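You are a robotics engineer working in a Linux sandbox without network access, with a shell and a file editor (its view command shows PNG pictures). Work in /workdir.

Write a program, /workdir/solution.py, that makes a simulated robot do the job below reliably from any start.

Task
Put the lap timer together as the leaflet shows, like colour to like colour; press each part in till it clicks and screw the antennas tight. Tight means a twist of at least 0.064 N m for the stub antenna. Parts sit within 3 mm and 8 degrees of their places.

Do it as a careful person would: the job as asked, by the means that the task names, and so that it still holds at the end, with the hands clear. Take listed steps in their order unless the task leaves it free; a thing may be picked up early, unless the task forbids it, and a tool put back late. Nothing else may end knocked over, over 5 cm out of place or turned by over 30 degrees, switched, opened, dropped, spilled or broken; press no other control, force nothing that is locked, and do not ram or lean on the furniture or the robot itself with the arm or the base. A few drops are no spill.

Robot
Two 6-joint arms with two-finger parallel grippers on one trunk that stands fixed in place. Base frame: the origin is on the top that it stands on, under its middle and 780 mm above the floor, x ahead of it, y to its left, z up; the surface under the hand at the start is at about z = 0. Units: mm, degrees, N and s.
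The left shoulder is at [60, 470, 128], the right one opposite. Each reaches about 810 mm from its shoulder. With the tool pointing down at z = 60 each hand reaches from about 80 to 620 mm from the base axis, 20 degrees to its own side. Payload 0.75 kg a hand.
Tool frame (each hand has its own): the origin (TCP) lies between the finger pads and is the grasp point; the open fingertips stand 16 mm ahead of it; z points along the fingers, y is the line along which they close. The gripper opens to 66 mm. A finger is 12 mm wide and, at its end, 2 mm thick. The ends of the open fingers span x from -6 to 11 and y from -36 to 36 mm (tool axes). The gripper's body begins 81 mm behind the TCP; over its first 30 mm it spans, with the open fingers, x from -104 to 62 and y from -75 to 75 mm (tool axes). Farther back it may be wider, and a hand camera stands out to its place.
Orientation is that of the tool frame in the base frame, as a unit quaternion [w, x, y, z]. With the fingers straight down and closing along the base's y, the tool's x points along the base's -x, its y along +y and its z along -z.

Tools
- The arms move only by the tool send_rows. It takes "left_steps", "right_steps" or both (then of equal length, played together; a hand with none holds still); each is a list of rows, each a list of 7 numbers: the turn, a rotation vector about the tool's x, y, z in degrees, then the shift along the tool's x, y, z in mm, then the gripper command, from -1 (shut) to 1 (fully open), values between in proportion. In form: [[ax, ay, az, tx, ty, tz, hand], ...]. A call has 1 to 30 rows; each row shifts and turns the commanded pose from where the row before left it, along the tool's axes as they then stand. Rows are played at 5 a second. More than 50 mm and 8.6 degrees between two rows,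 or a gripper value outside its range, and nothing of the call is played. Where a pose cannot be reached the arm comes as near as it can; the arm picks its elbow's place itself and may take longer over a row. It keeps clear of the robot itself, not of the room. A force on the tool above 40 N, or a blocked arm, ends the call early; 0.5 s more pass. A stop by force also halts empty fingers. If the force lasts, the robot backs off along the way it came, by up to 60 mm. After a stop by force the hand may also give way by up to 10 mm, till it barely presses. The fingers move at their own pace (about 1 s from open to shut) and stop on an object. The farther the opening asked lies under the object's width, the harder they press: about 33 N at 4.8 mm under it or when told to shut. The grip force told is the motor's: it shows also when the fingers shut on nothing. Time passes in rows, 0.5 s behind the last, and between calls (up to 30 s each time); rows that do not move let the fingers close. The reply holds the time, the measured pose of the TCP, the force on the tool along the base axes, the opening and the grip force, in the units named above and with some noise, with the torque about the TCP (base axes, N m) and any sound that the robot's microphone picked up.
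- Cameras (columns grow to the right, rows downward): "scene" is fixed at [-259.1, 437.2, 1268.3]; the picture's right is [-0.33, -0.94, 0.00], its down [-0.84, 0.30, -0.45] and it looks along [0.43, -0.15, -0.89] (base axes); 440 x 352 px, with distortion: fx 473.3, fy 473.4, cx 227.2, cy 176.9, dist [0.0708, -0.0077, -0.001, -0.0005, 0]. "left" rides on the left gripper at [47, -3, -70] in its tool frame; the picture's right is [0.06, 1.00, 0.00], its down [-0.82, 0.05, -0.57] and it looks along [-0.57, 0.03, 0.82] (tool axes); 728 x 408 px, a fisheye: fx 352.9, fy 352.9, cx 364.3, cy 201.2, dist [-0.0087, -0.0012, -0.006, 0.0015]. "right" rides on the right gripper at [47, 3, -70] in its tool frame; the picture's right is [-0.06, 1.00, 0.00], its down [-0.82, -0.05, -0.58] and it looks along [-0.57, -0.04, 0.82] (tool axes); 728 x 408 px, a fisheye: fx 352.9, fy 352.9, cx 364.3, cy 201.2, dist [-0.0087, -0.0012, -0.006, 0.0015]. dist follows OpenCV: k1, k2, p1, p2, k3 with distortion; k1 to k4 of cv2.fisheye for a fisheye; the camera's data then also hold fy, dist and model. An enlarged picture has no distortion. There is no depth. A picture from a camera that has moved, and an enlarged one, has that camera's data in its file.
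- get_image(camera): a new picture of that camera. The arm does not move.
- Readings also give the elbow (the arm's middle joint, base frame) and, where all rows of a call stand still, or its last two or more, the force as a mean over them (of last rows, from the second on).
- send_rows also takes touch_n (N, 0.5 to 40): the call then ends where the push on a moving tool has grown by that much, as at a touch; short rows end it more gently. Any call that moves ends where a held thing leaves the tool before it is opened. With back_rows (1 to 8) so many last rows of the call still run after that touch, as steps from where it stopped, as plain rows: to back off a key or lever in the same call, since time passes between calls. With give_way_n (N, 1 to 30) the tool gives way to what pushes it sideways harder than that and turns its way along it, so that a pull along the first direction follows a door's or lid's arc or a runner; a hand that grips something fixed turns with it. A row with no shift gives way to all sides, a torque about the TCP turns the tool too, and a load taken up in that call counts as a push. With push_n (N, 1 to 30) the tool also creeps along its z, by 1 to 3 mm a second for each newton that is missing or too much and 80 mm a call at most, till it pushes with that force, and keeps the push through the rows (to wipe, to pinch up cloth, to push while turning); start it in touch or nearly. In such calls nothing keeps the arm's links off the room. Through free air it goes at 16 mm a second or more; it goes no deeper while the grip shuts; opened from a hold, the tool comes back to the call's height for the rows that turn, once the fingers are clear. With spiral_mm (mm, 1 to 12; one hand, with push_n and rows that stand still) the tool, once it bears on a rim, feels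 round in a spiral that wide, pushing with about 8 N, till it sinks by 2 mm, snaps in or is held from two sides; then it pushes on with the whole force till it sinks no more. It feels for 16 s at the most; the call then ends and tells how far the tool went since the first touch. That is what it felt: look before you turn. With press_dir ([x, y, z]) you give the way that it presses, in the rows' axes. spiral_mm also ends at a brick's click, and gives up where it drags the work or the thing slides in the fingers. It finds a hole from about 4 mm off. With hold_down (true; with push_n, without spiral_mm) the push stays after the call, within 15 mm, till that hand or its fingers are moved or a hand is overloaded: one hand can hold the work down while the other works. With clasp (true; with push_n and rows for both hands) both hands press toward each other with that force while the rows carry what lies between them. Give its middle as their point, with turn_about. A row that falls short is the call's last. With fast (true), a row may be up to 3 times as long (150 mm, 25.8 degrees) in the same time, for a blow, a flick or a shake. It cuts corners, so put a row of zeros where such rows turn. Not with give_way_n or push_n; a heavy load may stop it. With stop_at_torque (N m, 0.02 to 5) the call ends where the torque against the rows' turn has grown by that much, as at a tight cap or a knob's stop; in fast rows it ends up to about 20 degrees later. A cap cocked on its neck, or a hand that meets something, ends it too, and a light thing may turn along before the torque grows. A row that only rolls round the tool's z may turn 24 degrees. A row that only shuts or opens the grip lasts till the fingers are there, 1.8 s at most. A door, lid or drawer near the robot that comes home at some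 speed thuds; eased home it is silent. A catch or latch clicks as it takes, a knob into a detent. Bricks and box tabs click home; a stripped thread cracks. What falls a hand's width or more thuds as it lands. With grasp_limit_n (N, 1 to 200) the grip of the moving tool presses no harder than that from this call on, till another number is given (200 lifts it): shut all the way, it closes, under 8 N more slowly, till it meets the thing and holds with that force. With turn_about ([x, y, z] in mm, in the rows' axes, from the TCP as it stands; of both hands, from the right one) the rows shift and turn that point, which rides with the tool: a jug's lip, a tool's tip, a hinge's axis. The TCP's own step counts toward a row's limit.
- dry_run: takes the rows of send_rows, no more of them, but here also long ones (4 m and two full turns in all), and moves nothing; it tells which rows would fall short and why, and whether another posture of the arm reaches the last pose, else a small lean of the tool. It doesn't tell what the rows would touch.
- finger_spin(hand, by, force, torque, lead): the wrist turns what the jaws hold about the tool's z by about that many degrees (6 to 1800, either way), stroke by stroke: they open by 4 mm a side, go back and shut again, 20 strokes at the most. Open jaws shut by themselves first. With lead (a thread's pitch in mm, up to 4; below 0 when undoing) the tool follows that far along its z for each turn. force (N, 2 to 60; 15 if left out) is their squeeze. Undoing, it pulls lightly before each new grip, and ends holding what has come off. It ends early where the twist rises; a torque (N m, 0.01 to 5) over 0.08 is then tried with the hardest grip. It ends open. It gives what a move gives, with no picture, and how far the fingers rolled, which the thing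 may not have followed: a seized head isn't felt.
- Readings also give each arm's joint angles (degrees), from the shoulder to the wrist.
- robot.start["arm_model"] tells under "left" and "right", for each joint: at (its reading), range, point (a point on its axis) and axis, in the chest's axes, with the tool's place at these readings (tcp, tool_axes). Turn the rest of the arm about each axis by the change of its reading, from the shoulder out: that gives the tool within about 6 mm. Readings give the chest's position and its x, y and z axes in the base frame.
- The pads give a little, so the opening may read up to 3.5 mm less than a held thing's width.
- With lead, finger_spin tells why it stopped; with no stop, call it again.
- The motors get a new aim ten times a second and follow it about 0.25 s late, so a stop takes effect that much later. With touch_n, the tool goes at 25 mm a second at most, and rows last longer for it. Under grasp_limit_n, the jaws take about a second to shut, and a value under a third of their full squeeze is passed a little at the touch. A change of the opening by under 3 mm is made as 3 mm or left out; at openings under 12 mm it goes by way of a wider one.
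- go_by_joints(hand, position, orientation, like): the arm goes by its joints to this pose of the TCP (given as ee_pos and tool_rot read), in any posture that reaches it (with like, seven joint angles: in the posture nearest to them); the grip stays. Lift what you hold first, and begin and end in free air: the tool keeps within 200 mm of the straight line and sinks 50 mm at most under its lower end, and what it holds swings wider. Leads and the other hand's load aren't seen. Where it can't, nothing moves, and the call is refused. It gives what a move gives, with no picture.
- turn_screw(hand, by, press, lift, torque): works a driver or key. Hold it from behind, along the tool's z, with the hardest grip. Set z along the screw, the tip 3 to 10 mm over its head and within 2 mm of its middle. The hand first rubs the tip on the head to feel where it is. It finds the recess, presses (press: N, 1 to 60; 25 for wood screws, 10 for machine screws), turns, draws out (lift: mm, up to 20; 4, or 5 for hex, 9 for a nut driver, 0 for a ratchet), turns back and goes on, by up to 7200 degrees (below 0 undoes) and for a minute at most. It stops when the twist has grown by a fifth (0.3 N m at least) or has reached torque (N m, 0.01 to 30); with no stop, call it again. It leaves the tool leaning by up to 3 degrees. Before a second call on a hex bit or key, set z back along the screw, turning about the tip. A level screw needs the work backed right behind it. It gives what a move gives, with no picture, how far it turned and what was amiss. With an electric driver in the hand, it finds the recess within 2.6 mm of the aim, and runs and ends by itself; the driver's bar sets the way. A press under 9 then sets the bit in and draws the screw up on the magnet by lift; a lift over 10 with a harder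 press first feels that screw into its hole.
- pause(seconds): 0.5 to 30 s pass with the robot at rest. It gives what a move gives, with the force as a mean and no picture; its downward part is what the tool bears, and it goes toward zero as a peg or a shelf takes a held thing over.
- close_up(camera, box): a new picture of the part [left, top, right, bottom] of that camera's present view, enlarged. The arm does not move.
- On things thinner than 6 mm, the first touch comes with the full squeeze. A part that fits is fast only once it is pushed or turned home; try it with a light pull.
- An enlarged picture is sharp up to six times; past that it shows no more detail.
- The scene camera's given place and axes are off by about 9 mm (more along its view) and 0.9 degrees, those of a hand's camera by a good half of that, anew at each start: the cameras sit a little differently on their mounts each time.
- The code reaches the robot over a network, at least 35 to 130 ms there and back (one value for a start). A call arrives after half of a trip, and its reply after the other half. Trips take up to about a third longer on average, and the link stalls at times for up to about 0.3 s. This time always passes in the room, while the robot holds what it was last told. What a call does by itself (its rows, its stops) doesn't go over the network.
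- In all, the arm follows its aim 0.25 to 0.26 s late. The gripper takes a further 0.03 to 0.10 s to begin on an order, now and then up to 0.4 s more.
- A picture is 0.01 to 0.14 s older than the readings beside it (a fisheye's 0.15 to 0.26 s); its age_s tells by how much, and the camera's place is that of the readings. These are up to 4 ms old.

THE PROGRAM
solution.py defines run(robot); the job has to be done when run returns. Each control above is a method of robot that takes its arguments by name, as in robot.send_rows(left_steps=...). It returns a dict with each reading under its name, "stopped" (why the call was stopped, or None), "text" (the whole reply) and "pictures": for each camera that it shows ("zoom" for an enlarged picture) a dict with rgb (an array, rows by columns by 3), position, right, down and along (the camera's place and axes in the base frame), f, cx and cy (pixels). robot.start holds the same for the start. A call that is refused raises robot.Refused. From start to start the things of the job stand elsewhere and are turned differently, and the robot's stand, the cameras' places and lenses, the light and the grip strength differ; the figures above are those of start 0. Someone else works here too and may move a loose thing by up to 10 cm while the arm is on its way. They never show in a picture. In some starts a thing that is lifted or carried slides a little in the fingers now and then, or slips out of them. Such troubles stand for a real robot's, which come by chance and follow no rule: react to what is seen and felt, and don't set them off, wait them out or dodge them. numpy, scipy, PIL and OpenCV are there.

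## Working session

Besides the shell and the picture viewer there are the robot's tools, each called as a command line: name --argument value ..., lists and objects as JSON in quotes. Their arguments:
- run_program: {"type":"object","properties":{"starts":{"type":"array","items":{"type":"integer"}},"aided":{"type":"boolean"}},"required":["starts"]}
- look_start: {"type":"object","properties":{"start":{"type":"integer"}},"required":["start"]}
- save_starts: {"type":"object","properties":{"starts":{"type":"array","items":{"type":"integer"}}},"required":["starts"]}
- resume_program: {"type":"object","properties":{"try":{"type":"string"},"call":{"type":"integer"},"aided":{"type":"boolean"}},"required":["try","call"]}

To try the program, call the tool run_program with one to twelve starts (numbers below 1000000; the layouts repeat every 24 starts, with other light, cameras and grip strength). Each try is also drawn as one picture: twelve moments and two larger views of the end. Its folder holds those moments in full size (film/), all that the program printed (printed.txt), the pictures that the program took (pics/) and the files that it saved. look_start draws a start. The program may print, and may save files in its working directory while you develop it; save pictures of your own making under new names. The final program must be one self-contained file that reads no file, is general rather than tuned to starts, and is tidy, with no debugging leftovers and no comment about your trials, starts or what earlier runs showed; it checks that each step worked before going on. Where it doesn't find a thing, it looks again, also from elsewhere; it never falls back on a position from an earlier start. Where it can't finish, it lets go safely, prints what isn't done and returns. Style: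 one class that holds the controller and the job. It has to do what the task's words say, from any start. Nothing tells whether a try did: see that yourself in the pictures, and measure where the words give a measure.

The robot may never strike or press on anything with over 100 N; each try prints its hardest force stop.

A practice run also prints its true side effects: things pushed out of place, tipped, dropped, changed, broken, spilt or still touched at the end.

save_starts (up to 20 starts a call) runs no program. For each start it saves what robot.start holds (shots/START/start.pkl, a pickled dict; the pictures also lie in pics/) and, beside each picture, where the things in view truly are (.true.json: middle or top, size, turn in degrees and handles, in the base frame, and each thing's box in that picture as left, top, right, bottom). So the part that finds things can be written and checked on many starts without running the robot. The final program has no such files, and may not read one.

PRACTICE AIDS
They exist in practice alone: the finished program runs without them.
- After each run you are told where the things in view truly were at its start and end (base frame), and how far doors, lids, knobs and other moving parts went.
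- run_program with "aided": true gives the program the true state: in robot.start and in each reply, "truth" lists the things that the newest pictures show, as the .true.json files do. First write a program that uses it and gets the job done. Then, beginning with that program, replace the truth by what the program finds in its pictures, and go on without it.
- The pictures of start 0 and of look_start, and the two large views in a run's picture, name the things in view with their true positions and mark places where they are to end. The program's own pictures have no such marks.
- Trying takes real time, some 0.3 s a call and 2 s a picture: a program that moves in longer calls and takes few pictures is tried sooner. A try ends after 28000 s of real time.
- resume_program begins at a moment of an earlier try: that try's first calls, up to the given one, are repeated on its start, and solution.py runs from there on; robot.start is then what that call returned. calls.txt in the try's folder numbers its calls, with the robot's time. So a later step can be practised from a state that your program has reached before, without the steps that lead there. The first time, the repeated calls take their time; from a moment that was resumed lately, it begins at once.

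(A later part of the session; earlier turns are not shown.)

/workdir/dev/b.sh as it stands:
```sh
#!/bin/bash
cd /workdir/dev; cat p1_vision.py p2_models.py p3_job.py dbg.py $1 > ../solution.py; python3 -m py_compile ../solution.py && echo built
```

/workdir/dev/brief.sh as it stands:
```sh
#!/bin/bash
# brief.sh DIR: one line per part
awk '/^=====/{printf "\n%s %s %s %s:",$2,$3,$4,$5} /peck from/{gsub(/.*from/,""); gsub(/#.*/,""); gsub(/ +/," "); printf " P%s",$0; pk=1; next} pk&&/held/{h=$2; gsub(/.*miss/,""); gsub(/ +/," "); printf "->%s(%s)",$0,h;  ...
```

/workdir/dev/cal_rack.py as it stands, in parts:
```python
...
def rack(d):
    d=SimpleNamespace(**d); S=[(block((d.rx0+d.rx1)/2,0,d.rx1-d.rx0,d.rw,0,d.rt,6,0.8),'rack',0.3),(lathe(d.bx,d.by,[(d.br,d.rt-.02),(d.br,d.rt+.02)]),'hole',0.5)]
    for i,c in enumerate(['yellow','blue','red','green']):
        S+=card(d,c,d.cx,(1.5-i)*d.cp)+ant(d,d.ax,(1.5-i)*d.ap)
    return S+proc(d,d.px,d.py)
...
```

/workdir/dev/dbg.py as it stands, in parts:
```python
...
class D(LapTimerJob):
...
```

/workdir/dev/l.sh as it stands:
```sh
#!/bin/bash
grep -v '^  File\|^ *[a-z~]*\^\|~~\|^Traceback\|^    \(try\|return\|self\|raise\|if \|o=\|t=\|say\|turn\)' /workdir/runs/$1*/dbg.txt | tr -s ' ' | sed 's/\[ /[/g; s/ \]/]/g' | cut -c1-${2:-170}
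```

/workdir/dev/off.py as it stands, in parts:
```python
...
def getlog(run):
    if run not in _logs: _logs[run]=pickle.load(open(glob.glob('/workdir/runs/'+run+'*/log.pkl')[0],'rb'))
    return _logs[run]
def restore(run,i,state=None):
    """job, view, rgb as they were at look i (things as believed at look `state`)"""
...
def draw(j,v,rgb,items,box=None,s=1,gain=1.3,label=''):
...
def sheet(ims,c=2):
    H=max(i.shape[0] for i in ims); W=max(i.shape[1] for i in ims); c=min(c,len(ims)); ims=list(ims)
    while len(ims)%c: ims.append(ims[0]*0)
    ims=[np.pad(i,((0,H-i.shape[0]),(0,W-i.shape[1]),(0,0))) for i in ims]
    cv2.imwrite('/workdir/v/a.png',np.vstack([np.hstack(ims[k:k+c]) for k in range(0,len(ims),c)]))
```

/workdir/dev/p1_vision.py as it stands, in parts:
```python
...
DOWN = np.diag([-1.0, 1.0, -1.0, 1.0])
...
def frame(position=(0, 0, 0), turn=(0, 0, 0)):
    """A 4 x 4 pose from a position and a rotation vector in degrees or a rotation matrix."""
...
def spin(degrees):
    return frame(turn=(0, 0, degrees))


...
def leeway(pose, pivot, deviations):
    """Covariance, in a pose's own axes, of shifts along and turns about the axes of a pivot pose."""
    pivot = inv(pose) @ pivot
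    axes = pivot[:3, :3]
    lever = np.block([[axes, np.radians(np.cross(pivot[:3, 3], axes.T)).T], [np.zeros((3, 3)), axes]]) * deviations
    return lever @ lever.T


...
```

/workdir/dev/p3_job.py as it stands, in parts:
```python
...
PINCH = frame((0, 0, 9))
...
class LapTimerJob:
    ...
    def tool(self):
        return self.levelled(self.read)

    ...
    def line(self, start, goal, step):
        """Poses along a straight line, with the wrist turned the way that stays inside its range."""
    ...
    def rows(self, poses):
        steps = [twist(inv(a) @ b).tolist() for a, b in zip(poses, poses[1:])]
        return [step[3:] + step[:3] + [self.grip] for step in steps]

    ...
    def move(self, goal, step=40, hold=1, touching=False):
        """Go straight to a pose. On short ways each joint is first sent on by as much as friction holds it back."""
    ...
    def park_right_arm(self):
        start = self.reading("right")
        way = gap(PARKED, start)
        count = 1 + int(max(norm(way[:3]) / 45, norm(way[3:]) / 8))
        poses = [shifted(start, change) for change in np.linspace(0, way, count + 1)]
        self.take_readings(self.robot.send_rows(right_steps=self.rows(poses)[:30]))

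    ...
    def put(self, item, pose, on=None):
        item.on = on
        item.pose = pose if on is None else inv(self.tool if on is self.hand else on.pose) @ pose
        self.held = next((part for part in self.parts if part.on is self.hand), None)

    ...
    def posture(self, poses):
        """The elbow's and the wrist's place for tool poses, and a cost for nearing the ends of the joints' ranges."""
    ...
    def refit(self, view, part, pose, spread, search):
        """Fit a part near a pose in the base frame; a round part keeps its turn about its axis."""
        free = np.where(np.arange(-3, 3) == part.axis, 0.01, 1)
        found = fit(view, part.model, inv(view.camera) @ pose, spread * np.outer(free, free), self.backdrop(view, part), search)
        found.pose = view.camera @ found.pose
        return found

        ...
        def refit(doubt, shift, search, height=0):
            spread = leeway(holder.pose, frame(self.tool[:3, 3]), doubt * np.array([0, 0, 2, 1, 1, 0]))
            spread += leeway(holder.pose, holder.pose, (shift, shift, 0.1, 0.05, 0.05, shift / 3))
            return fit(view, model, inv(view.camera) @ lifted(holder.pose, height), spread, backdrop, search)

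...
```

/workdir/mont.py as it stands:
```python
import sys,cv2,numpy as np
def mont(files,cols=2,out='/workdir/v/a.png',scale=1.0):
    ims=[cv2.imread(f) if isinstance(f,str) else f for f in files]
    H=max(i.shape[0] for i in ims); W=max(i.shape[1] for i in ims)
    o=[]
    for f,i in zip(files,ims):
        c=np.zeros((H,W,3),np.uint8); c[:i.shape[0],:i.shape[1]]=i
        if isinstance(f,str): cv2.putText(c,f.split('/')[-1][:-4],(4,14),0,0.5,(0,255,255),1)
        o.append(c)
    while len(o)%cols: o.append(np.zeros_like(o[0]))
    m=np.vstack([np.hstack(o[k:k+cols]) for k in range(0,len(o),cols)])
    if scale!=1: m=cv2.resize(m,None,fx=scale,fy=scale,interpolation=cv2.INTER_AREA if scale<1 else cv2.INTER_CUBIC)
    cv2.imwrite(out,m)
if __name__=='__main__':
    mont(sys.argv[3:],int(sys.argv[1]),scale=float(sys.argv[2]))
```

```bash
cd /workdir; dev/brief.sh runs/034_start28 | head -9 | cut -c1-420; dev/l.sh 034_start28 170 | sed -n '/===== red/,/TROUBLE/p' | tail -14; echo; dev/brief.sh runs/034_start25 | cut -c1-420
```

```text
red card #10 p5: P [0.2 0.3 1.9] -> [ 2.1 -0.9 -2.2](0.88) TROUBLE the red card did not click
red card #42 p13: SLID P [-0.1 -0. 1.5] -> [ 0.4 0.1 -3.3](0.73) snap seat 0.99 290 [18.3 57. 12.2 -0.2 -0.5 0.3] off 0.8
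yellow card #59 p18: SLID P [ 0.3 -0.3 1.8] -> [ 1.1 1.3 -2. ](0.77) P [ 0.9 -0.4 2.4] -> [ 0.1 0.1 -2.1](0.73) TROUBLE the yellow card did not click
yellow card #96 p26: SLID P [-0.4 -0.1 1.2] -> [ 2.4 -1.4 -0.3](0.85) P [-0.9 -0.1 0.4] -> [-1.7 -0. -1.6](0.85) P [ 1. -0.3 1.9] -> [ 1.2 -1.2 -0.3](0.85) P [-0.4 0.2 1.3] -> [-1.2 -0. -3. ](0.84) snap seat 0.86 344 [18.3 19. 11.9 0.2 -0.3 0.6] off 0.6
green card #136 p34: P [ 0.4 -0.8 1.1] -> [-3. 0.5 -1.8](0.88) P [0.2 1. 2. ] -> [ 0.2 0.2 -3. ](0.85) snap seat 0.89 185 [ 18.6 -19. 12.1 0.1 -0.6 -0.3] off 0.8
blue card #178 p43: P [0.1 0.2 0.9] -> [ 0.1 -0. -2.7](0.85) snap seat 0.96 218 [ 18.5 -57. 12. 0.7 0.2 0.3] off 0.6
processor #223 p53 : P [ 0.3 -0.1 1.2] -> [ 0.3 -0. -2.1](0.67) snap seat 0.91 380 [-14.9 27.1 12.7 -0.1 2.7 -0.1] off 1.3
beeper #257 p61 : TROUBLE the hand did not get to the beeper
 held 0.73 0.74/5 [-2.8 -0.2 -44. -0.6 6.3 0.1] miss [-0.4 -0.6 6.6]
 peck from [0.3 -0.3 1.8] #81
 p24 base 0.96 414 [295. 285.9 0.8] lean [0.2 1.2] rise -0.0 
 held 0.77 0.82/5 [-2.3 -0.1 -44. -0.6 5.6 0.1] miss [1.1 1.3 -2.]
 peck from [0.9 -0.4 2.4] #89
 p25 base 0.96 417 [295.1 285.9 0.8] lean [0.2 1.2] rise -0.0 
 held 0.73 0.84/5 [-2.3 -0.2 -44. -0.7 5.6 0.2] miss [0.1 0.1 -2.1]
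 before #91 t 148.3 tool [311.1 305.2 62.3 0.3 -6. 0.7] F [-1.6, 0.5, 8.6] T [0.13, 0.15, -0.02] w 24.9 elb 450.1
 ! call 92 ["stopped in row 10: touch"]
 pushed #93 t 153.1 tool [315. 305. 61. -0.5 -7.3 0.9] F [-0.96, 1.34, -0.74] T [-0.16, -0.1, 0.0] w 24.9 elb 451.1
 before #93 t 153.1 tool [315. 305. 61. -0.5 -7.3 0.9] F [-0.96, 1.34, -0.74] T [-0.16, -0.1, 0.0] w 24.9 elb 451.1
 ! call 94 ["stopped in row 21: touch"]
 pushed #95 t 159.3 tool [324.4 304.8 57.4 -2.3 -10.8 0.6] F [-1.45, 1.1, -0.37] T [-0.11, -0.2, -0.07] w 24.9 elb 452.0
TROUBLE the yellow card did not click


red card #10 p5: SLID P [-0.6 -1.4 1.9] -> [ 0.9 1.4 -3.3](0.87) snap seat 0.93 176 [18.3 57. 12.1 -0.1 -0.3 0.4] off 0.7
yellow card #45 p14: P [ 0.2 -1.1 1.2] -> [-0.1 0. -2. ](0.77) snap seat 1.00 207 [18.4 19. 11.9 0.5 0.7 -0.7] off 0.6
green card #80 p23: P [-0.1 -0.3 1.4] -> [ 0.8 -0.3 -1.8](0.91) snap seat 0.79 178 [ 18.4 -19. 12. 0.5 -0.2 0.1] off 0.6
blue card #114 p32: P [ 0.7 -0.5 1.4] -> [ 1.7 -2.1 -0.4](0.80) P [0.1 0. 0.8] -> [ 0.3 -0.5 -2.2](0.75) snap seat 0.74 207 [ 18.5 -57.1 11.7 0.1 -0.9 0.1] off 0.4
processor #158 p41 : P [-0.1 -0.1 1.5] -> [-0. 0. -2.4](0.72) snap seat 0.91 366 [-14.8 27.1 12.7 0.1 1.6 -0.1] off 1.4
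beeper #193 p49 : P [ 0.3 -0.1 1. ] -> [-0.4 0.2 -0.8](1.00) P [-0. 0.1 1.2] -> [ 0.4 -0.5 -4.2](1.00) snap seat 0.00 0 [-13.6 -51. 10.2 0. 0. 30. ] off 0.0
cell #244 p61 : P [-0.1 -2.6 4.3] -> [ 1.4 -1. -6.4](0.64) snap seat 0.88 277 [-51.5 39.5 24.6 2.9 0. 0.4] off 1.1
cell #284 p71 : P [ 0.1 -2.3 4.3] -> [-0.4 1.2 -5.2](0.60) snap seat 0.99 270 [-51.5 -38.5 24.5 2.4 -8. -0.1] off 1.1
hood #323 p80 : P [-3.4 -2.7 7.9] -> [ 0.8 -5. -4.1](0.77) P [-2.8 -2.2 7.6] -> [ 0.7 -5.1 -2.8](0.77) P [-2. -2.2 7.4] -> [ 0.9 -5. -3.8](0.78) P [-2.6 -3.1 8.2] -> [ 0.6 -5.1 -3.6](0.77) P [-2.2 -2.2 7.3] -> [ 0.9 -5.2 -3.8](0.76) P [-2.3 -3.4 7.9] -> [-0.5 -4.8 -0.2](0.77) P [-1.2 -3.7 8.6] -> [ 0.9 -5.3 -4.2](0.76) P [-4.3 -2.7 7.8] -> [ 1. -5.2 -3.6](0.77) TROUBLE the hood did not go into its place
hood #442 p104 : SLID P [-2.8 -1.1 7.9] -> [ 1.9 -6. -4.3](0.73) P [-3. -2.4 7.8] -> [ 1.1 -5.3 -4. ](0.72) P [-1.9 -2.4 8.1] -> [ 0.8 -5.2 -3.9](0.72) P [-3.2 -2.3 8. ] -> [ 0.6 -5.1 -4.3](0.73) P [-2.5 -1.5 8.4] -> [ 0.8 -5.1 -3.2](0.72) P [-2.2 -2.9 8. ] -> [ 1. -5.2 -3.6](0.73) P [-2.2 -1.3 6.7] -> [ 0.9 -5.3 -2.9](0.73) P [-4.6 -2.9 8.9] -> [ 0.6 -5.2 -3.2](0.73) TROUBLE the hood did not go into its place
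hood #548 p124 : P [-2.7 -2.7 7.8] -> [ 0.7 -5. -3.9](0.73) P [-1.6 -2.5 7.3] -> [ 0.9 -5.2 -3.3](0.75) P [-1.9 -2.1 7.7] -> [ 0.9 -5.2 -3.9](0.76) P [-3.6 -1.9 7.6] -> [ 0.5 -5.1 -3.4](0.76) P [-2.4 -1.6 8.1] -> [ 0.7 -5.1 -3.3](0.78) P [-2.6 -3.4 7.4] -> [ 0.6 -4.9 -3.7](0.78) P [-2.1 -3. 8. ] -> [ 0.3 -4.1 -4.3](0.60) P [-3.9 -2.9 7.3] -> [ 0.8 -3.7 -1.5](0.56) TROUBLE the hood did not go into its place
hood #651 p143 : SLID P [-1.5 -3.2 8.8] -> [ 1. -1.4 -2.2](0.78) TROUBLE the hood did not click
hood #680 p148 : P [-2.7 -2.5 7.9] -> [ 0.6 -4.9 -3.8](0.77) P [-2.7 -2.6 7.4] -> [ 0.1 -4.6 -3.5](0.78) P [-2.7 -0.6 7.2] -> [ 0.6 -4.6 -4.2](0.78) P [-3.3 -2.2 7.7] -> [ 0.7 -4.4 -4. ](0.78) P [-4.4 -1. 6.3] -> [ 0.3 -4.4 -4.5](0.76) P [-2.5 -3.1 8.3] -> [ 0.8 -4.5 -4.5](0.78) P [-0.5 -3. 8.6] -> [ 0.4 -3.7 -4.9](0.66) P [-4. -2.3 7.3] -> [ 0.6 -1.8 -2. ](0.66) TROUBLE the hood did not go into its place
hood #782 p167 : P [-1.3 -2.8 8.3] -> [ 0.6 -4.8 -2.6](0.76) P [-1.8 -2.7 8.4] -> [ 0.2 -4.7 -4.1](0.76) P [-2.3 -0.4 7. ] -> [ 0.9 -4.9 -4.1](0.78) P [-2.6 -3.1 8.5] -> [ 0.6 -4.5 -2.2](0.78) P [-3. -0.9 7.7] -> [ 0.6 -4.6 -3.5](0.78) P [-3.8 -2.2 7.1] -> [ 0.7 -4.5 -3.7](0.77) P [-1.2 -2.5 7.3] -> [ 0.8 -4.5 -3.6](0.78) P [-3.5 -3.4 7.8] -> [ 0.2 -4.4 -2.2](0.78) TROUBLE the hood did not go into its place SETDOWN
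```

```bash
cd /workdir; dev/l.sh 034_start25 150 | sed -n '/===== hood/,/TROUBLE/p' | head -40; cd dev; cat >> off.py <<'E'
def after(run,i,items=None,**k):
    """picture i with the outlines as they were believed after it had been used"""
    j,v,rgb=restore(run,i); j2,_,_=restore(run,i+1)
    j.lean,j.rise=j2.lean,j2.rise; j.base.pose=j2.base.pose; j.rack.pose=j2.rack.pose; v.camera=j.tool@j.mount
    if j2.held and j.held: j.held.pose=j2.held.pose
    return draw(j,v,rgb,items(j) if items else [j.base]+([j.held] if j.held else []),label='p%d'%i,**k)
E
python3 - <<'E'
from off import *
sheet([after('034_start25',i,s=0.6) for i in (84,85,87,88)],2)
E
```

```text
===== hood #323 p80
 grip cost 4 tool [253.5 513. 65.8 -0.5 0.4 -96.3] open 40 0.8s
 travelled 6s #325 t 438.2 tool [253.3 509.6 154.9 -1.1 -0.4 -96.3] F [-3.0, -0.42, -2.92] T [0.07, -0.19, 0.02] w 39.9 elb 451.0
 p80 seek hood 0.75 [249.3 509.1 1. 0.3 0.4 -6.2] 0s
 grip cost 2 tool [249.9 509.7 67. 0.5 0.1 83.8] open 40 0.7s
 travelled 12s #328 t 448.3 tool [250.4 502.8 117.7 -0.9 0.4 83.8] F [0.13, 0.5, -1.27] T [0.12, -0.2, 0.02] w 39.9 elb 456.0
 p81 sight 0.70/808 [247.9 507.9 -0.4 -0.9 0.2 -6.1]
 p82 sight 0.64/806 [247.6 507.2 -0.3 -0.5 0.2 -6.1]
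 p83 sight 0.57/779 [247.6 507.5 -0.2 -0.4 0.2 -6.1]
 p84 sight 0.58/763 [247.9 507.3 0.1 -0.5 0.1 -6.2]
 grip #342 t 462.1 tool [248.1 508.7 64.6 0.1 0.7 84.1] F [-2.09, 0.08, 0.76] T [0.04, -0.23, 0.03] w 15.4 elb 460.1
 travelled 13s #346 t 473.1 tool [198.3 297.9 137.3 0.2 -0.6 -93.9] F [-0.15, 0.16, 1.6] T [0.19, 0.1, -0.01] w 15.4 elb 516.1
 p85 base 0.71 164 [294.9 293.7 -3.3] lean [0. -2.] rise 0.0 
 held 0.73 0.77/5 [1.1 -0.6 -64.8 -0.4 -0.4 -90.1] miss [-77.6 -3.5 55.9]
 p86 base 1.00 0 [294.9 293.7 -3.3] lean [0. -2.] rise 0.0 
 held 0.78 0.78/5 [1.1 -0.3 -64.7 -0.3 -0.1 -90.1] miss [-0.6 -0.5 50.2]
 p87 base 1.00 0 [294.9 293.7 -3.3] lean [-0.2 -2.2] rise -0.1 
 held 0.78 0.78/5 [1.1 -0.3 -64.7 -0.3 -0. -90.1] miss [-0.6 -2.2 22.6]
 p88 base 1.00 46 [294.9 293.7 -3.3] lean [-0.2 -2.2] rise -0.1 
 held 0.77 0.77/5 [1.1 -0.3 -64.7 -0.3 -0. -90.1] miss [-2.4 -0.2 7.1]
 peck from [-3.4 -2.7 7.9] #360
 p89 base 0.68 62 [294.4 296. -3.1] lean [-0.4 -2.5] rise 0.3 
 held 0.77 0.77/5 [1. -0.4 -64.7 -0.3 -0. -90.] miss [0.8 -5. -4.1]
 p90 base 0.70 57 [294.2 295.9 -3.1] lean [-0.4 -2.5] rise 0.2 
 held 0.77 0.77/5 [1. -0.4 -64.7 -0.4 -0. -90.] miss [0.8 -4.9 -4.3]
 peck from [-2.8 -2.2 7.6] #371
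 p91 base 0.77 61 [294.2 296.1 -3.2] lean [-0.4 -2.5] rise 0.2 
 held 0.77 0.77/5 [1.4 -0.1 -64.7 0.2 -0.1 -90.] miss [0.7 -5.1 -2.8]
 p92 base 0.68 55 [294.4 296. -3.2] lean [-0.4 -2.5] rise 0.2 
 held 0.77 0.77/5 [1.4 -0.1 -64.7 0.2 -0.1 -90.] miss [0.3 -5. -3.1]
 peck from [-2. -2.2 7.4] #380
 p93 base 0.74 60 [294.2 296.3 -3.2] lean [-0.4 -2.5] rise 0.3 
 held 0.78 0.78/5 [1.5 -0.1 -64.7 0.2 -0.2 -89.9] miss [0.9 -5. -3.8]
 p94 base 0.73 61 [294.1 296.2 -3.2] lean [-0.4 -2.5] rise 0.3 
 held 0.77 0.77/5 [1.5 -0.1 -64.7 0.2 -0.3 -89.9] miss [0.8 -5. -3.9]
 peck from [-2.6 -3.1 8.2] #392
 p95 base 0.76 53 [294.2 296.4 -3.2] lean [-0.4 -2.5] rise 0.3 
 held 0.77 0.77/5 [2.1 -0. -64.5 0.8 -0.7 -89.8] miss [0.6 -5.1 -3.6]
 p96 base 0.75 58 [294.3 296.3 -3.3] lean [-0.4 -2.5] rise 0.3 
 held 0.77 0.77/5 [2. -0. -64.5 0.7 -0.6 -89.8] miss [0.5 -5.1 -3.7]
```

View /workdir/v/a.png

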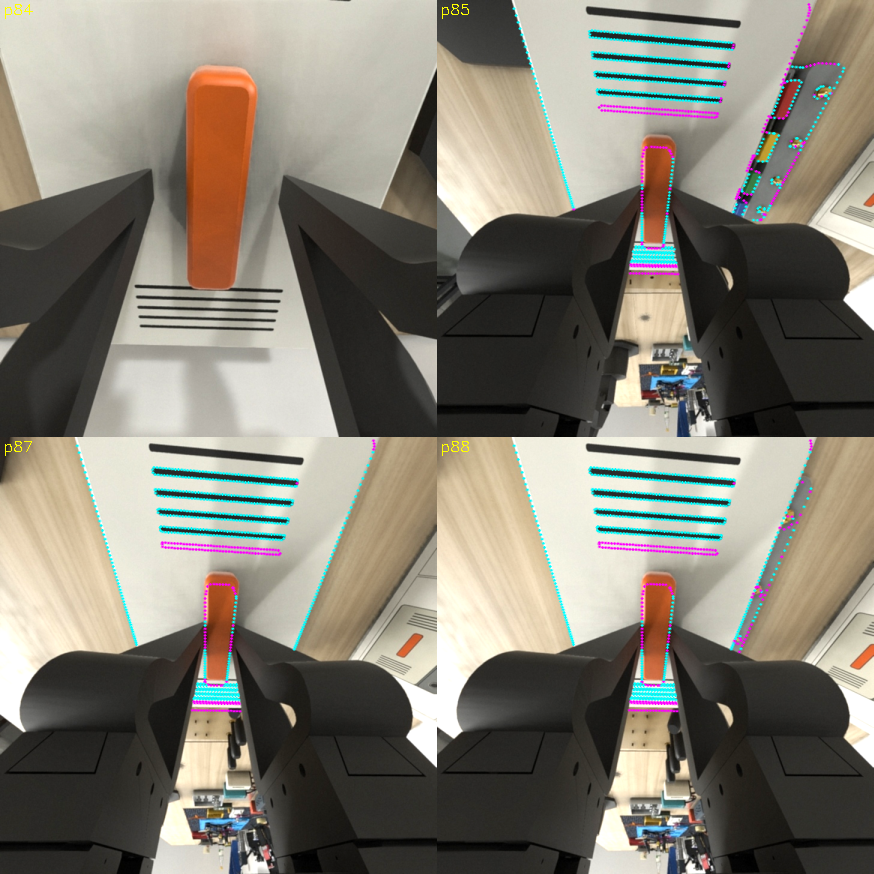

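```bash
cd /workdir; dev/l.sh 034_start28 150 | sed -n '/===== red/,/TROUBLE/p' | head -26; cd dev; python3 - <<'E'
from off import *
sheet([after('034_start28',i,s=1.3,box=(200,130,330,330)) for i in (8,10,11,12,23,25)],3)
E
```

```text
===== red card #10 p5
 grip cost 17 tool [194. 41.6 47.6 0. 12. -0.] open 42 0.9s
 travelled 9s #11 t 36.5 tool [211.8 38.3 109.2 -1.6 10.7 -0.3] F [0.29, -1.45, 3.04] T [0.23, 0.0, -0.1] w 42.0 elb 314.9
 p5 rack 0.67 371 [269. 60.6 0.7] lean [0.5 1.2] rise -0.3 
 p5 sight 0.85/169 [-79.3 -23.1 5.1 -0. 0.4 -0.2]
 p6 rack 0.70 276 [268.9 61. 1.] lean [0.4 1.4] rise 0.5 
 p6 sight 0.95/230 [-79.2 -23.2 4.6 0. 0.4 -0.2]
 p7 rack 0.78 227 [268.8 61.5 1.] lean [0.5 1.2] rise 0.8 
 p7 sight 0.94/290 [-79. -23.3 3.9 -0.1 0.4 0.2]
 grip #18 t 43.5 tool [193. 36.5 46.8 0.1 12.3 0.9] F [1.58, -3.14, 7.2] T [0.3, 0.1, -0.09] w 24.9 elb 293.1
 travelled 9s #22 t 50.6 tool [316.9 342.5 90.8 -0.6 11.2 -0.6] F [0.92, -0.23, 2.56] T [0.02, 0.02, 0.0] w 24.9 elb 448.9
 p8 base 0.92 528 [295.7 286.3 0.8] lean [-0.1 1.8] rise 1.2 
 held 0.91 0.91/5 [7.1 0.2 -42.9 0.1 -12.1 -0.1] miss [1.4 -0.9 32.1]
 p9 base 0.94 485 [296. 286.7 0.8] lean [0. 1.9] rise 1.0 
 held 0.88 0.88/5 [7.1 0.2 -42.8 0.2 -12. -0.1] miss [-1.5 0.4 12.7]
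 p10 base 0.95 479 [296.3 286.9 0.9] lean [0.2 1.9] rise 1.1 
 held 0.86 0.86/5 [7. 0. -42.8 -0. -11.9 0.2] miss [-1.2 -1.3 7.2]
 peck from [0.2 0.3 1.9] #33
 p11 base 0.96 485 [296.5 287. 0.8] lean [0.2 1.9] rise 1.2 
 held 0.88 0.88/5 [7. 0. -42.8 -0. -11.9 0.2] miss [2.1 -0.9 -2.2]
 p12 base 0.96 485 [296.5 287.1 0.8] lean [0.3 1.9] rise 1.2 
 held 0.88 0.88/5 [6.9 0. -42.8 0. -11.9 0.2] miss [2.1 -1. -2.1]
 before #37 t 66.5 tool [317.8 343.5 61.6 -0.2 11.3 0.7] F [2.3, -0.9, 9.5] T [0.16, 0.17, 0.01] w 24.9 elb 443.0
 ! call 38 ["stopped in row 8: touch"]
 pushed #39 t 70.8 tool [313.9 343.7 61.6 -0.1 12.1 0.3] F [-5.16, 2.25, -0.75] T [-0.06, -0.24, 0.0] w 24.9 elb 444.0
 before #39 t 70.8 tool [313.9 343.7 61.6 -0.1 12.1 0.3] F [-5.16, 2.25, -0.75] T [-0.06, -0.24, 0.0] w 24.9 elb 444.0
```

View /workdir/v/a.png

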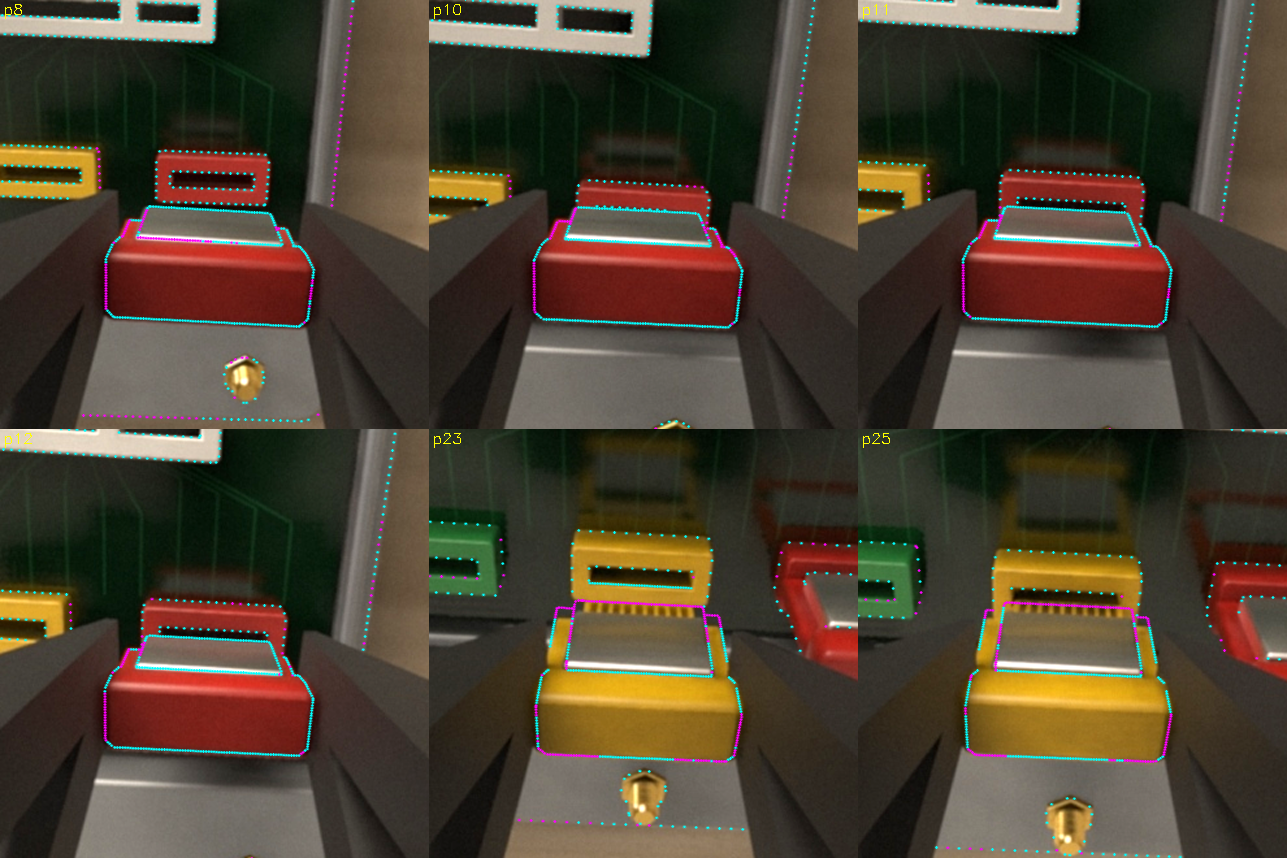

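```bash
cd /workdir; dev/l.sh 034_start28 150 | sed -n '/===== yellow/,/TROUBLE/p' | grep 'sight\|held\|grip' | head -30; echo; grep -h SLID runs/034_*/dbg.txt | tr -s ' ' | cut -c1-90 | head -60; for s in 25 26 27 28 29 30 32 33 34 35 37 38; do echo -n "$s: "; grep -c SLID runs/034_start$s/dbg.txt; done | xargs
```

```text
 grip cost 2 tool [189.6 129.1 48. 0. 0. 1.] open 42 0.4s
 p18 sight 1.00/203 [-79.2 69. 5.1 -0. 0.3 -0.]
 p19 sight 1.00/268 [-79.4 69.1 5.5 -0. 0.4 -0.2]
 p20 sight 0.94/348 [-79.3 69. 5.2 0. 0.5 0.1]
 grip #70 t 121.2 tool [190. 131.5 47.5 -0.1 0.2 0.] F [0.86, -2.86, -0.62] T [-0.06, -0.04, 0.01] w 24.9 elb 369.0
 held 0.66 0.72/13 [-0.6 0.1 -41.9 0.3 0.4 0.2] miss [-5.6 0.4 32.4]
 held 0.73 0.76/13 SLID[-1.1 0.2 2.4 0.5 5.2 -0.2] [-2.3 -0.1 -44.1 -0.5 5.5 0.2] miss [-1.6 1.5 11.4]
 held 0.73 0.74/5 [-2.8 -0.2 -44. -0.6 6.3 0.1] miss [-0.4 -0.6 6.6]
 held 0.77 0.82/5 [-2.3 -0.1 -44. -0.6 5.6 0.1] miss [1.1 1.3 -2.]
 held 0.73 0.84/5 [-2.3 -0.2 -44. -0.7 5.6 0.2] miss [0.1 0.1 -2.1]
 held 0.31 0.72/64 SLID[-4.2 -0.1 -4.2 -0.9 33.3 0.3] [-17. 0.4 -32.9 0.5 38.8 0.1] miss [-16.8 0.7 40.7]
 held 0.81 0.82/5 [-16.8 0.4 -33.4 0.5 39. 0.1] miss [7. -1.5 15.8]
 held 0.81 0.81/5 [-16.8 0.4 -33.4 0.5 39.1 0.1] miss [0. 1.5 6.6]
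 held 0.85 0.86/5 [-16.9 0.4 -33.3 0.5 39.2 0.1] miss [2.4 -1.4 -0.3]
 held 0.85 0.85/5 [-17. 0.4 -33.2 0.4 39.3 0.] miss [-1.7 -0. -1.6]
 held 0.85 0.85/5 [-17.2 0.3 -33. 0.4 39.7 0.1] miss [1.2 -1.2 -0.3]
 held 0.84 0.85/5 [-17.2 0.3 -33.1 0.4 39.6 0.2] miss [-1.2 -0. -3.]
 grip cost 17 tool [192.7 -6.7 47.6 -0. 12. 0.2] open 42 0.2s
 p34 sight 0.99/183 [-78.9 -69. 4.8 0. -0.1 -0.4]
 p35 sight 1.00/231 [-78.9 -69. 4.6 0. 0. -0.3]
 p36 sight 0.87/299 [-78.9 -68.9 4.4 0.1 0.1 -0.8]
 grip #147 t 232.4 tool [190.6 -6.2 48.3 0.2 11.9 -0.1] F [-2.55, 6.26, 0.06] T [-0.12, -0.12, 0.02] w 24.9 elb 263.9
 held 0.88 0.88/5 [7.2 0. -43.5 -0. -11.8 -0.] miss [-4.2 -3.8 28.9]
 held 0.87 0.89/5 [7.2 0.1 -43.4 0. -11.6 0.1] miss [0.4 0.5 13.4]
 held 0.87 0.90/5 [7.3 0.1 -43.3 0.1 -11.7 0.1] miss [-0.5 0.7 6.7]
 held 0.88 0.90/5 [7. -0. -43.4 -0.1 -11.4 0.2] miss [-3. 0.5 -1.8]
 held 0.85 0.87/5 [7.6 0.1 -43.4 -0. -12.1 0.2] miss [0.2 0.2 -3.]
 grip cost 2 tool [188.9 86.5 48. 0. 0. 0.4] open 42 0.2s
 p43 sight 0.92/205 [-79.2 22.9 5.3 -0.1 0.3 0.1]
 p44 sight 0.93/265 [-79.3 22.8 5.6 -0.1 0.4 0.2]

 held 0.74 0.86/5 SLID[-1.3 0.3 3.5 0.6 1.8 0.2] [ 6.6 -0.1 -46.3 -0.7 -10.1 -0.1] miss [1
 held 0.21 0.73/5 SLID[-1.6 -0.3 -1.7 1.2 7.1 0.3] [ -5.3 -1.5 -62.9 -6.6 4.7 -90.2] miss 
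 held 0.56 0.73/13 SLID[-0.2 0.2 1. -1.4 -5.1 -0.4] [ -0.3 -0. -64.2 -1.5 1.7 -89.8] miss 
 held 0.19 0.73/5 SLID[-0.9 -0.2 -0.6 1.3 10.1 0.7] [ -9.1 -1.4 -62.7 -10.5 8.6 -90.2] mis
 held 0.75 0.88/5 SLID[ 1.5 -0. 2.3 -0. 2.6 -0.2] [ -2.2 -0. -13. 11.5 11.5 89.6] miss [-1
 held 0.60 0.75/5 SLID[ 1. -0. -3.7 0. 1.5 -0.1] [-1.5 -0. -6. 1. 1. 90.1] miss [-0.4 -0.5
 held 0.54 0.70/13 SLID[ 1.1 -0. -1.4 0. 1.6 -0.1] [-2.8 -0. -9.3 0.9 0.9 90.1] miss [ 1.6
 held 0.24 0.75/5 SLID[-0.4 -0.1 -2.5 1. 7.7 0.3] [ -7.8 -1.1 -62.8 5.1 6.7 89.6] miss [-2
 held 0.83 0.92/5 SLID[-0. -0.1 3.2 0.5 3.5 -0. ] [-11. -1.6 -65.5 7.5 9.9 89.4] miss [-2.
 held 0.09 0.64/64 SLID[-3.9 -0. -4.8 -1. 36.6 -0.4] [-10.9 0.5 -35. 1. 24.8 0.3] miss [-1
 held 0.73 0.76/13 SLID[-1.1 0.2 2.4 0.5 5.2 -0.2] [ -2.3 -0.1 -44.1 -0.5 5.5 0.2] miss [-
 held 0.31 0.72/64 SLID[-4.2 -0.1 -4.2 -0.9 33.3 0.3] [-17. 0.4 -32.9 0.5 38.8 0.1] miss [
 held 0.75 0.86/5 SLID[-1.6 0.4 1.4 0.4 2.4 -0.2] [ 6.1 0.2 -45.2 -0.3 -9. 0.3] miss [ 1.2
 held 0.52 0.66/13 SLID[-0.4 0.3 4.1 0.1 2.7 0.1] [ -2.3 0.2 -44.3 -0.1 2.5 -0.1] miss [ 5
 held 0.35 1.00/5 SLID[-1.3 0.1 -1.9 0.1 0.1 0. ] [ 0.9 0. -24.1 -0.3 -0.1 75. ] miss [-0.
 held 0.62 0.84/5 SLID[ 0.3 -0.4 0. -0.9 4.1 -0.5] [ -3.3 0.1 -42.7 0.9 4.1 0.5] miss [-0.
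 held 0.78 0.85/5 SLID[-1. 0.2 2.2 -0.6 1.2 0.2] [ -1.3 0.6 -44.5 0.6 1.1 -0.2] miss [ 2.5
 held 0.82 0.89/5 SLID[-1.4 0.2 2.8 0. 0.9 -0.4] [ 7.2 0.2 -44. 0. -10.7 0.4] miss [ 0.3 -
 held 0.51 0.84/5 SLID[ 3.1 -0. -2.3 -0. 0.9 -0.2] [ -3.5 -0. -8.8 -9.4 9.5 -89.5] miss [ 
 held 0.56 0.76/5 SLID[ 1.2 -0. -2. 0. 1.7 -0.3] [-2.1 -0. -9.3 1.3 1.3 90.3] miss [ 1.3 1
25: 4 26: 1 27: 4 28: 3 29: 0 30: 0 32: 2 33: 1 34: 1 35: 1 37: 0 38: 3
```

```bash
cd /workdir/dev; python3 - <<'E'
from off import *
ims=[]
for s in (28,25,33,30):
    run='034_start%d'%s; log=getlog(run); last=None; n=0
    for i,l in enumerate(log):
        h=[t[0] for t in l['things'] if t[2]=='hand']
        if h and h[0]!=last and ('card' in h[0]) and n<4:
            j,v,rgb=restore(run,i); p=j.held; hold=j.hold
            f=j.refit(v,p,j.tool@hold,leeway(hold,PINCH,(0.5,0.3,0.5,0.6,0.7,0.6)),0); j.put(p,f.pose,j.hand)
            ims.append(draw(j,v,rgb,[p],s=1.4,box=(250,220,220,210),label='%d p%d %.2f'%(s,i,f.score))); n+=1
        last=h[0] if h else last
sheet(ims,4)
E
```

```text
(no output)
```

View /workdir/v/a.png

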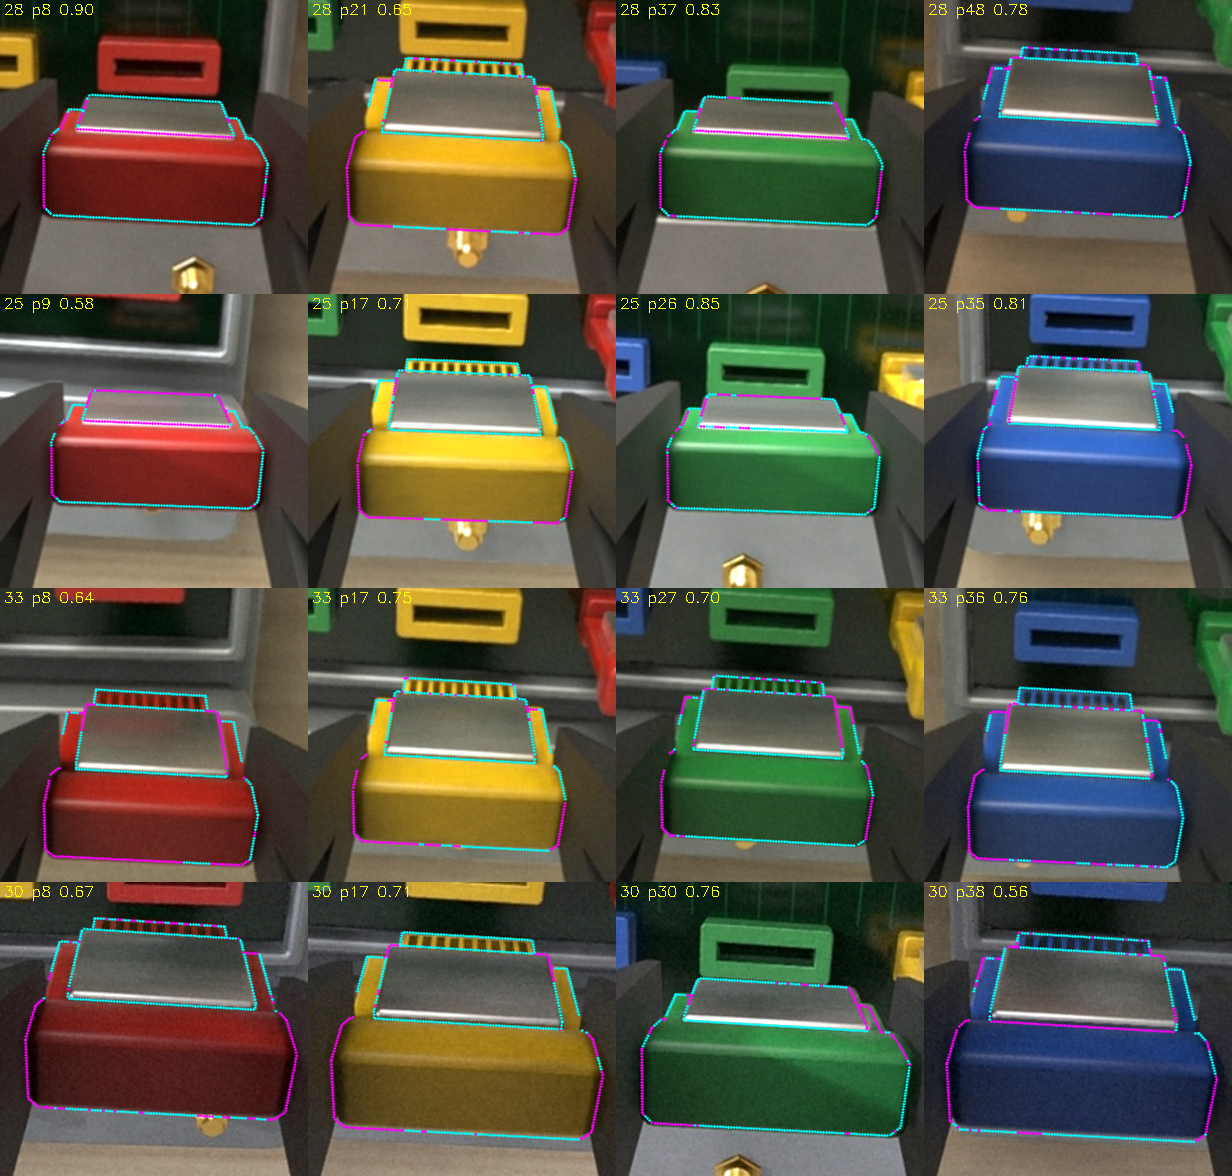

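```bash
cd /workdir/dev; cat > x5.py <<'E'
def run(robot):
    j=D(robot); j.park_right_arm(); j.move(frame((300,280,200),(0,0,-30))@DOWN)
    rng=np.random.default_rng(int(abs(robot.start['left_ee_pos'][0]*1000+robot.start['left_force'][0]*10+_time.time()*1000))%100000); out=[]; t=_time.time()
    while _time.time()-t<240:
        p=(rng.uniform(40,520),rng.uniform(-160,600),rng.choice([20,50,100,160])); a=rng.uniform(0,2*np.pi); s=rng.uniform(0,55)
        g=frame(p,(s*np.cos(a),s*np.sin(a),0))@spin(rng.uniform(-180,180))@DOWN
        el,w,c=j.posture(g[None])
        if norm(w[0]-j.shoulder)>660: continue
        if norm(w[0,:2])>330 and w[0,0]>200 and rng.random()<0.5: continue
        poses=j.line(j.read,g,40)
        if len(poses)>31: poses=poses[np.linspace(0,len(poses)-1,31).round().astype(int)]
        try: r=robot.dry_run(left_steps=j.rows(poses))
        except robot.Refused as e: r=dict(text='REFUSED '+str(e))
        out.append((g,len(poses)-1,{k:v for k,v in r.items() if k!='pictures'}))
    pickle.dump(out,open('dry.pkl','wb')); print(len(out))
E
./b.sh x5.py
```

```text
built
```

run_program --starts '[1,2,3]'

```text
start 1: the program ran to its end; ended at 71 s after 596 calls; force stops 0; side effects: none; picture: runs/035_start1/film.png
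truly, at the start (base frame, mm): red receiver card middle [158.0, 64.0, 24.0], turned -92.0 degrees; yellow receiver card middle [160.0, 156.0, 24.0], turned -92.0 degrees; green receiver card middle [156.0, 18.0, 24.0], turned -92.0 degrees; blue receiver card middle [159.0, 110.0, 24.0], turned -92.0 degrees; processor card middle [205.0, 128.0, 24.0], turned -92.0 degrees; round beeper middle [158.0, -29.0, 11.0], turned -13.0 degrees; purple cell middle [446.0, 24.0, 9.0], turned -39.0 degrees; purple cell middle [263.0, 94.0, 22.0], turned -169.0 degrees; timer hood middle [249.0, 506.0, 32.0], turned -93.0 degrees; stub antenna middle [320.0, 152.0, 39.0], turned -92.0 degrees; stub antenna middle [319.0, 106.0, 39.0], turned -92.0 degrees; stub antenna middle [318.0, 60.0, 39.0], turned -92.0 degrees; stub antenna middle [316.0, 14.0, 39.0], turned -92.0 degrees; charger start key middle [501.0, -473.0, 42.0], slid to -0.0 (shut 0.0, open 2.0); charger mode dial middle [509.0, -534.0, 49.0], turned to 0.0 degrees (shut 0.0, open 270.0); charging tile middle [409.0, -498.0, 3.0], turned -90.0 degrees
truly, at the end (base frame, mm): red receiver card middle [158.0, 64.0, 24.0], turned -92.0 degrees; yellow receiver card middle [160.0, 156.0, 24.0], turned -92.0 degrees; green receiver card middle [156.0, 18.0, 24.0], turned -92.0 degrees; blue receiver card middle [159.0, 110.0, 24.0], turned -92.0 degrees; processor card middle [205.0, 128.0, 24.0], turned -92.0 degrees; round beeper middle [158.0, -29.0, 11.0], turned -13.0 degrees; purple cell middle [446.0, 24.0, 9.0], turned -39.0 degrees; purple cell middle [263.0, 94.0, 22.0], turned -169.0 degrees; timer hood middle [249.0, 506.0, 32.0], turned -93.0 degrees; stub antenna middle [320.0, 152.0, 39.0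], turned -92.0 degrees; stub antenna middle [319.0, 106.0, 39.0], turned -92.0 degrees; stub antenna middle [318.0, 60.0, 39.0], turned -92.0 degrees; stub antenna middle [316.0, 14.0, 39.0], turned -92.0 degrees; timer base middle [297.0, 290.0, 18.0], turned -90.0 degrees; spare motor middle [312.0, -453.0, 20.0], turned -35.0 degrees; spare motor middle [305.0, -497.0, 20.0], turned -110.0 degrees
truly, parts that move: charger start key slides from 0 (shut) to 2 (open) mm: -0 at the start, -0 to -0 on the way, -0 at the end; charger mode dial turns from 0 (shut) to 270 (open) degrees: 0 at the start, 0 to 0 on the way, 0 at the end
594

start 2: the program ran to its end; ended at 37 s after 646 calls; force stops 0; side effects: none; picture: runs/035_start2/film.png
truly, at the start (base frame, mm): red receiver card middle [184.0, 59.0, 24.0], turned -96.0 degrees; yellow receiver card middle [193.0, 151.0, 24.0], turned -96.0 degrees; green receiver card middle [179.0, 14.0, 24.0], turned -96.0 degrees; blue receiver card middle [188.0, 105.0, 24.0], turned -96.0 degrees; processor card middle [235.0, 120.0, 24.0], turned -96.0 degrees; round beeper middle [228.0, 28.0, 16.0], turned -96.0 degrees; purple cell middle [428.0, 7.0, 9.0], turned -37.0 degrees; purple cell middle [281.0, 25.0, 22.0], turned -96.0 degrees; timer hood middle [272.0, 541.0, 32.0], turned 7.0 degrees; stub antenna middle [352.0, 135.0, 39.0], turned -96.0 degrees; stub antenna middle [347.0, 89.0, 39.0], turned -96.0 degrees; stub antenna middle [343.0, 44.0, 39.0], turned -96.0 degrees; stub antenna middle [338.0, -2.0, 39.0], turned -96.0 degrees; timer base middle [297.0, 290.0, 18.0], turned -90.0 degrees; timer leaflet middle [529.0, 360.0, 133.0], turned -93.0 degrees; timer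 parts rack middle [264.0, 75.0, 10.0], turned -96.0 degrees
truly, at the end (base frame, mm): red receiver card middle [184.0, 59.0, 24.0], turned -96.0 degrees; yellow receiver card middle [193.0, 151.0, 24.0], turned -96.0 degrees; green receiver card middle [179.0, 14.0, 24.0], turned -96.0 degrees; blue receiver card middle [188.0, 105.0, 24.0], turned -96.0 degrees; processor card middle [235.0, 120.0, 24.0], turned -96.0 degrees; round beeper middle [228.0, 28.0, 16.0], turned -96.0 degrees; purple cell middle [428.0, 7.0, 9.0], turned -37.0 degrees; purple cell middle [281.0, 25.0, 22.0], turned -96.0 degrees; timer hood middle [272.0, 541.0, 32.0], turned 7.0 degrees; stub antenna middle [352.0, 135.0, 39.0], turned -96.0 degrees; stub antenna middle [347.0, 89.0, 39.0], turned -96.0 degrees; stub antenna middle [343.0, 44.0, 39.0], turned -96.0 degrees; stub antenna middle [338.0, -2.0, 39.0], turned -96.0 degrees; timer base middle [297.0, 290.0, 18.0], turned -90.0 degrees; spare motor middle [311.0, -453.0, 20.0], turned -35.0 degrees; flight battery middle [367.0, -350.0, 19.0], turned -90.0 degrees
644

start 3: the program ran to its end; ended at 54 s after 664 calls; force stops 0; side effects: none; picture: runs/035_start3/film.png
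truly, at the start (base frame, mm): red receiver card middle [193.0, 42.0, 24.0], turned -90.0 degrees; yellow receiver card middle [193.0, 134.0, 24.0], turned -90.0 degrees; green receiver card middle [193.0, -4.0, 24.0], turned -90.0 degrees; blue receiver card middle [193.0, 88.0, 24.0], turned -90.0 degrees; processor card middle [238.0, 107.0, 24.0], turned -90.0 degrees; round beeper middle [173.0, 225.0, 11.0], turned -142.0 degrees; purple cell middle [436.0, 25.0, 9.0], turned 46.0 degrees; purple cell middle [149.0, 311.0, 9.0], turned -76.0 degrees; timer hood middle [327.0, 485.0, 32.0], turned -167.0 degrees; stub antenna middle [353.0, 134.0, 39.0], turned -90.0 degrees; stub antenna middle [353.0, 88.0, 39.0], turned -90.0 degrees; stub antenna middle [353.0, 42.0, 39.0], turned -90.0 degrees; stub antenna middle [353.0, -4.0, 39.0], turned -90.0 degrees; timer parts rack middle [272.0, 65.0, 10.0], turned -90.0 degrees; timer base middle [297.0, 290.0, 18.0], turned -90.0 degrees; flight battery middle [367.0, -250.0, 19.0], turned -90.0 degrees
truly, at the end (base frame, mm): red receiver card middle [193.0, 42.0, 24.0], turned -90.0 degrees; yellow receiver card middle [193.0, 134.0, 24.0], turned -90.0 degrees; green receiver card middle [193.0, -4.0, 24.0], turned -90.0 degrees; blue receiver card middle [193.0, 88.0, 24.0], turned -90.0 degrees; processor card middle [238.0, 107.0, 24.0], turned -90.0 degrees; round beeper middle [173.0, 225.0, 11.0], turned -142.0 degrees; purple cell middle [436.0, 25.0, 9.0], turned 46.0 degrees; purple cell middle [149.0, 311.0, 9.0], turned -76.0 degrees; timer hood middle [327.0, 485.0, 32.0], turned -167.0 degrees; stub antenna middle [353.0, 134.0, 39.0], turned -90.0 degrees; stub antenna middle [353.0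, 88.0, 39.0], turned -90.0 degrees; stub antenna middle [353.0, 42.0, 39.0], turned -90.0 degrees; stub antenna middle [353.0, -4.0, 39.0], turned -90.0 degrees; timer base middle [297.0, 290.0, 18.0], turned -90.0 degrees; spare motor middle [312.0, -453.0, 20.0], turned -35.0 degrees; spare motor middle [305.0, -497.0, 20.0], turned -110.0 degrees
662
```

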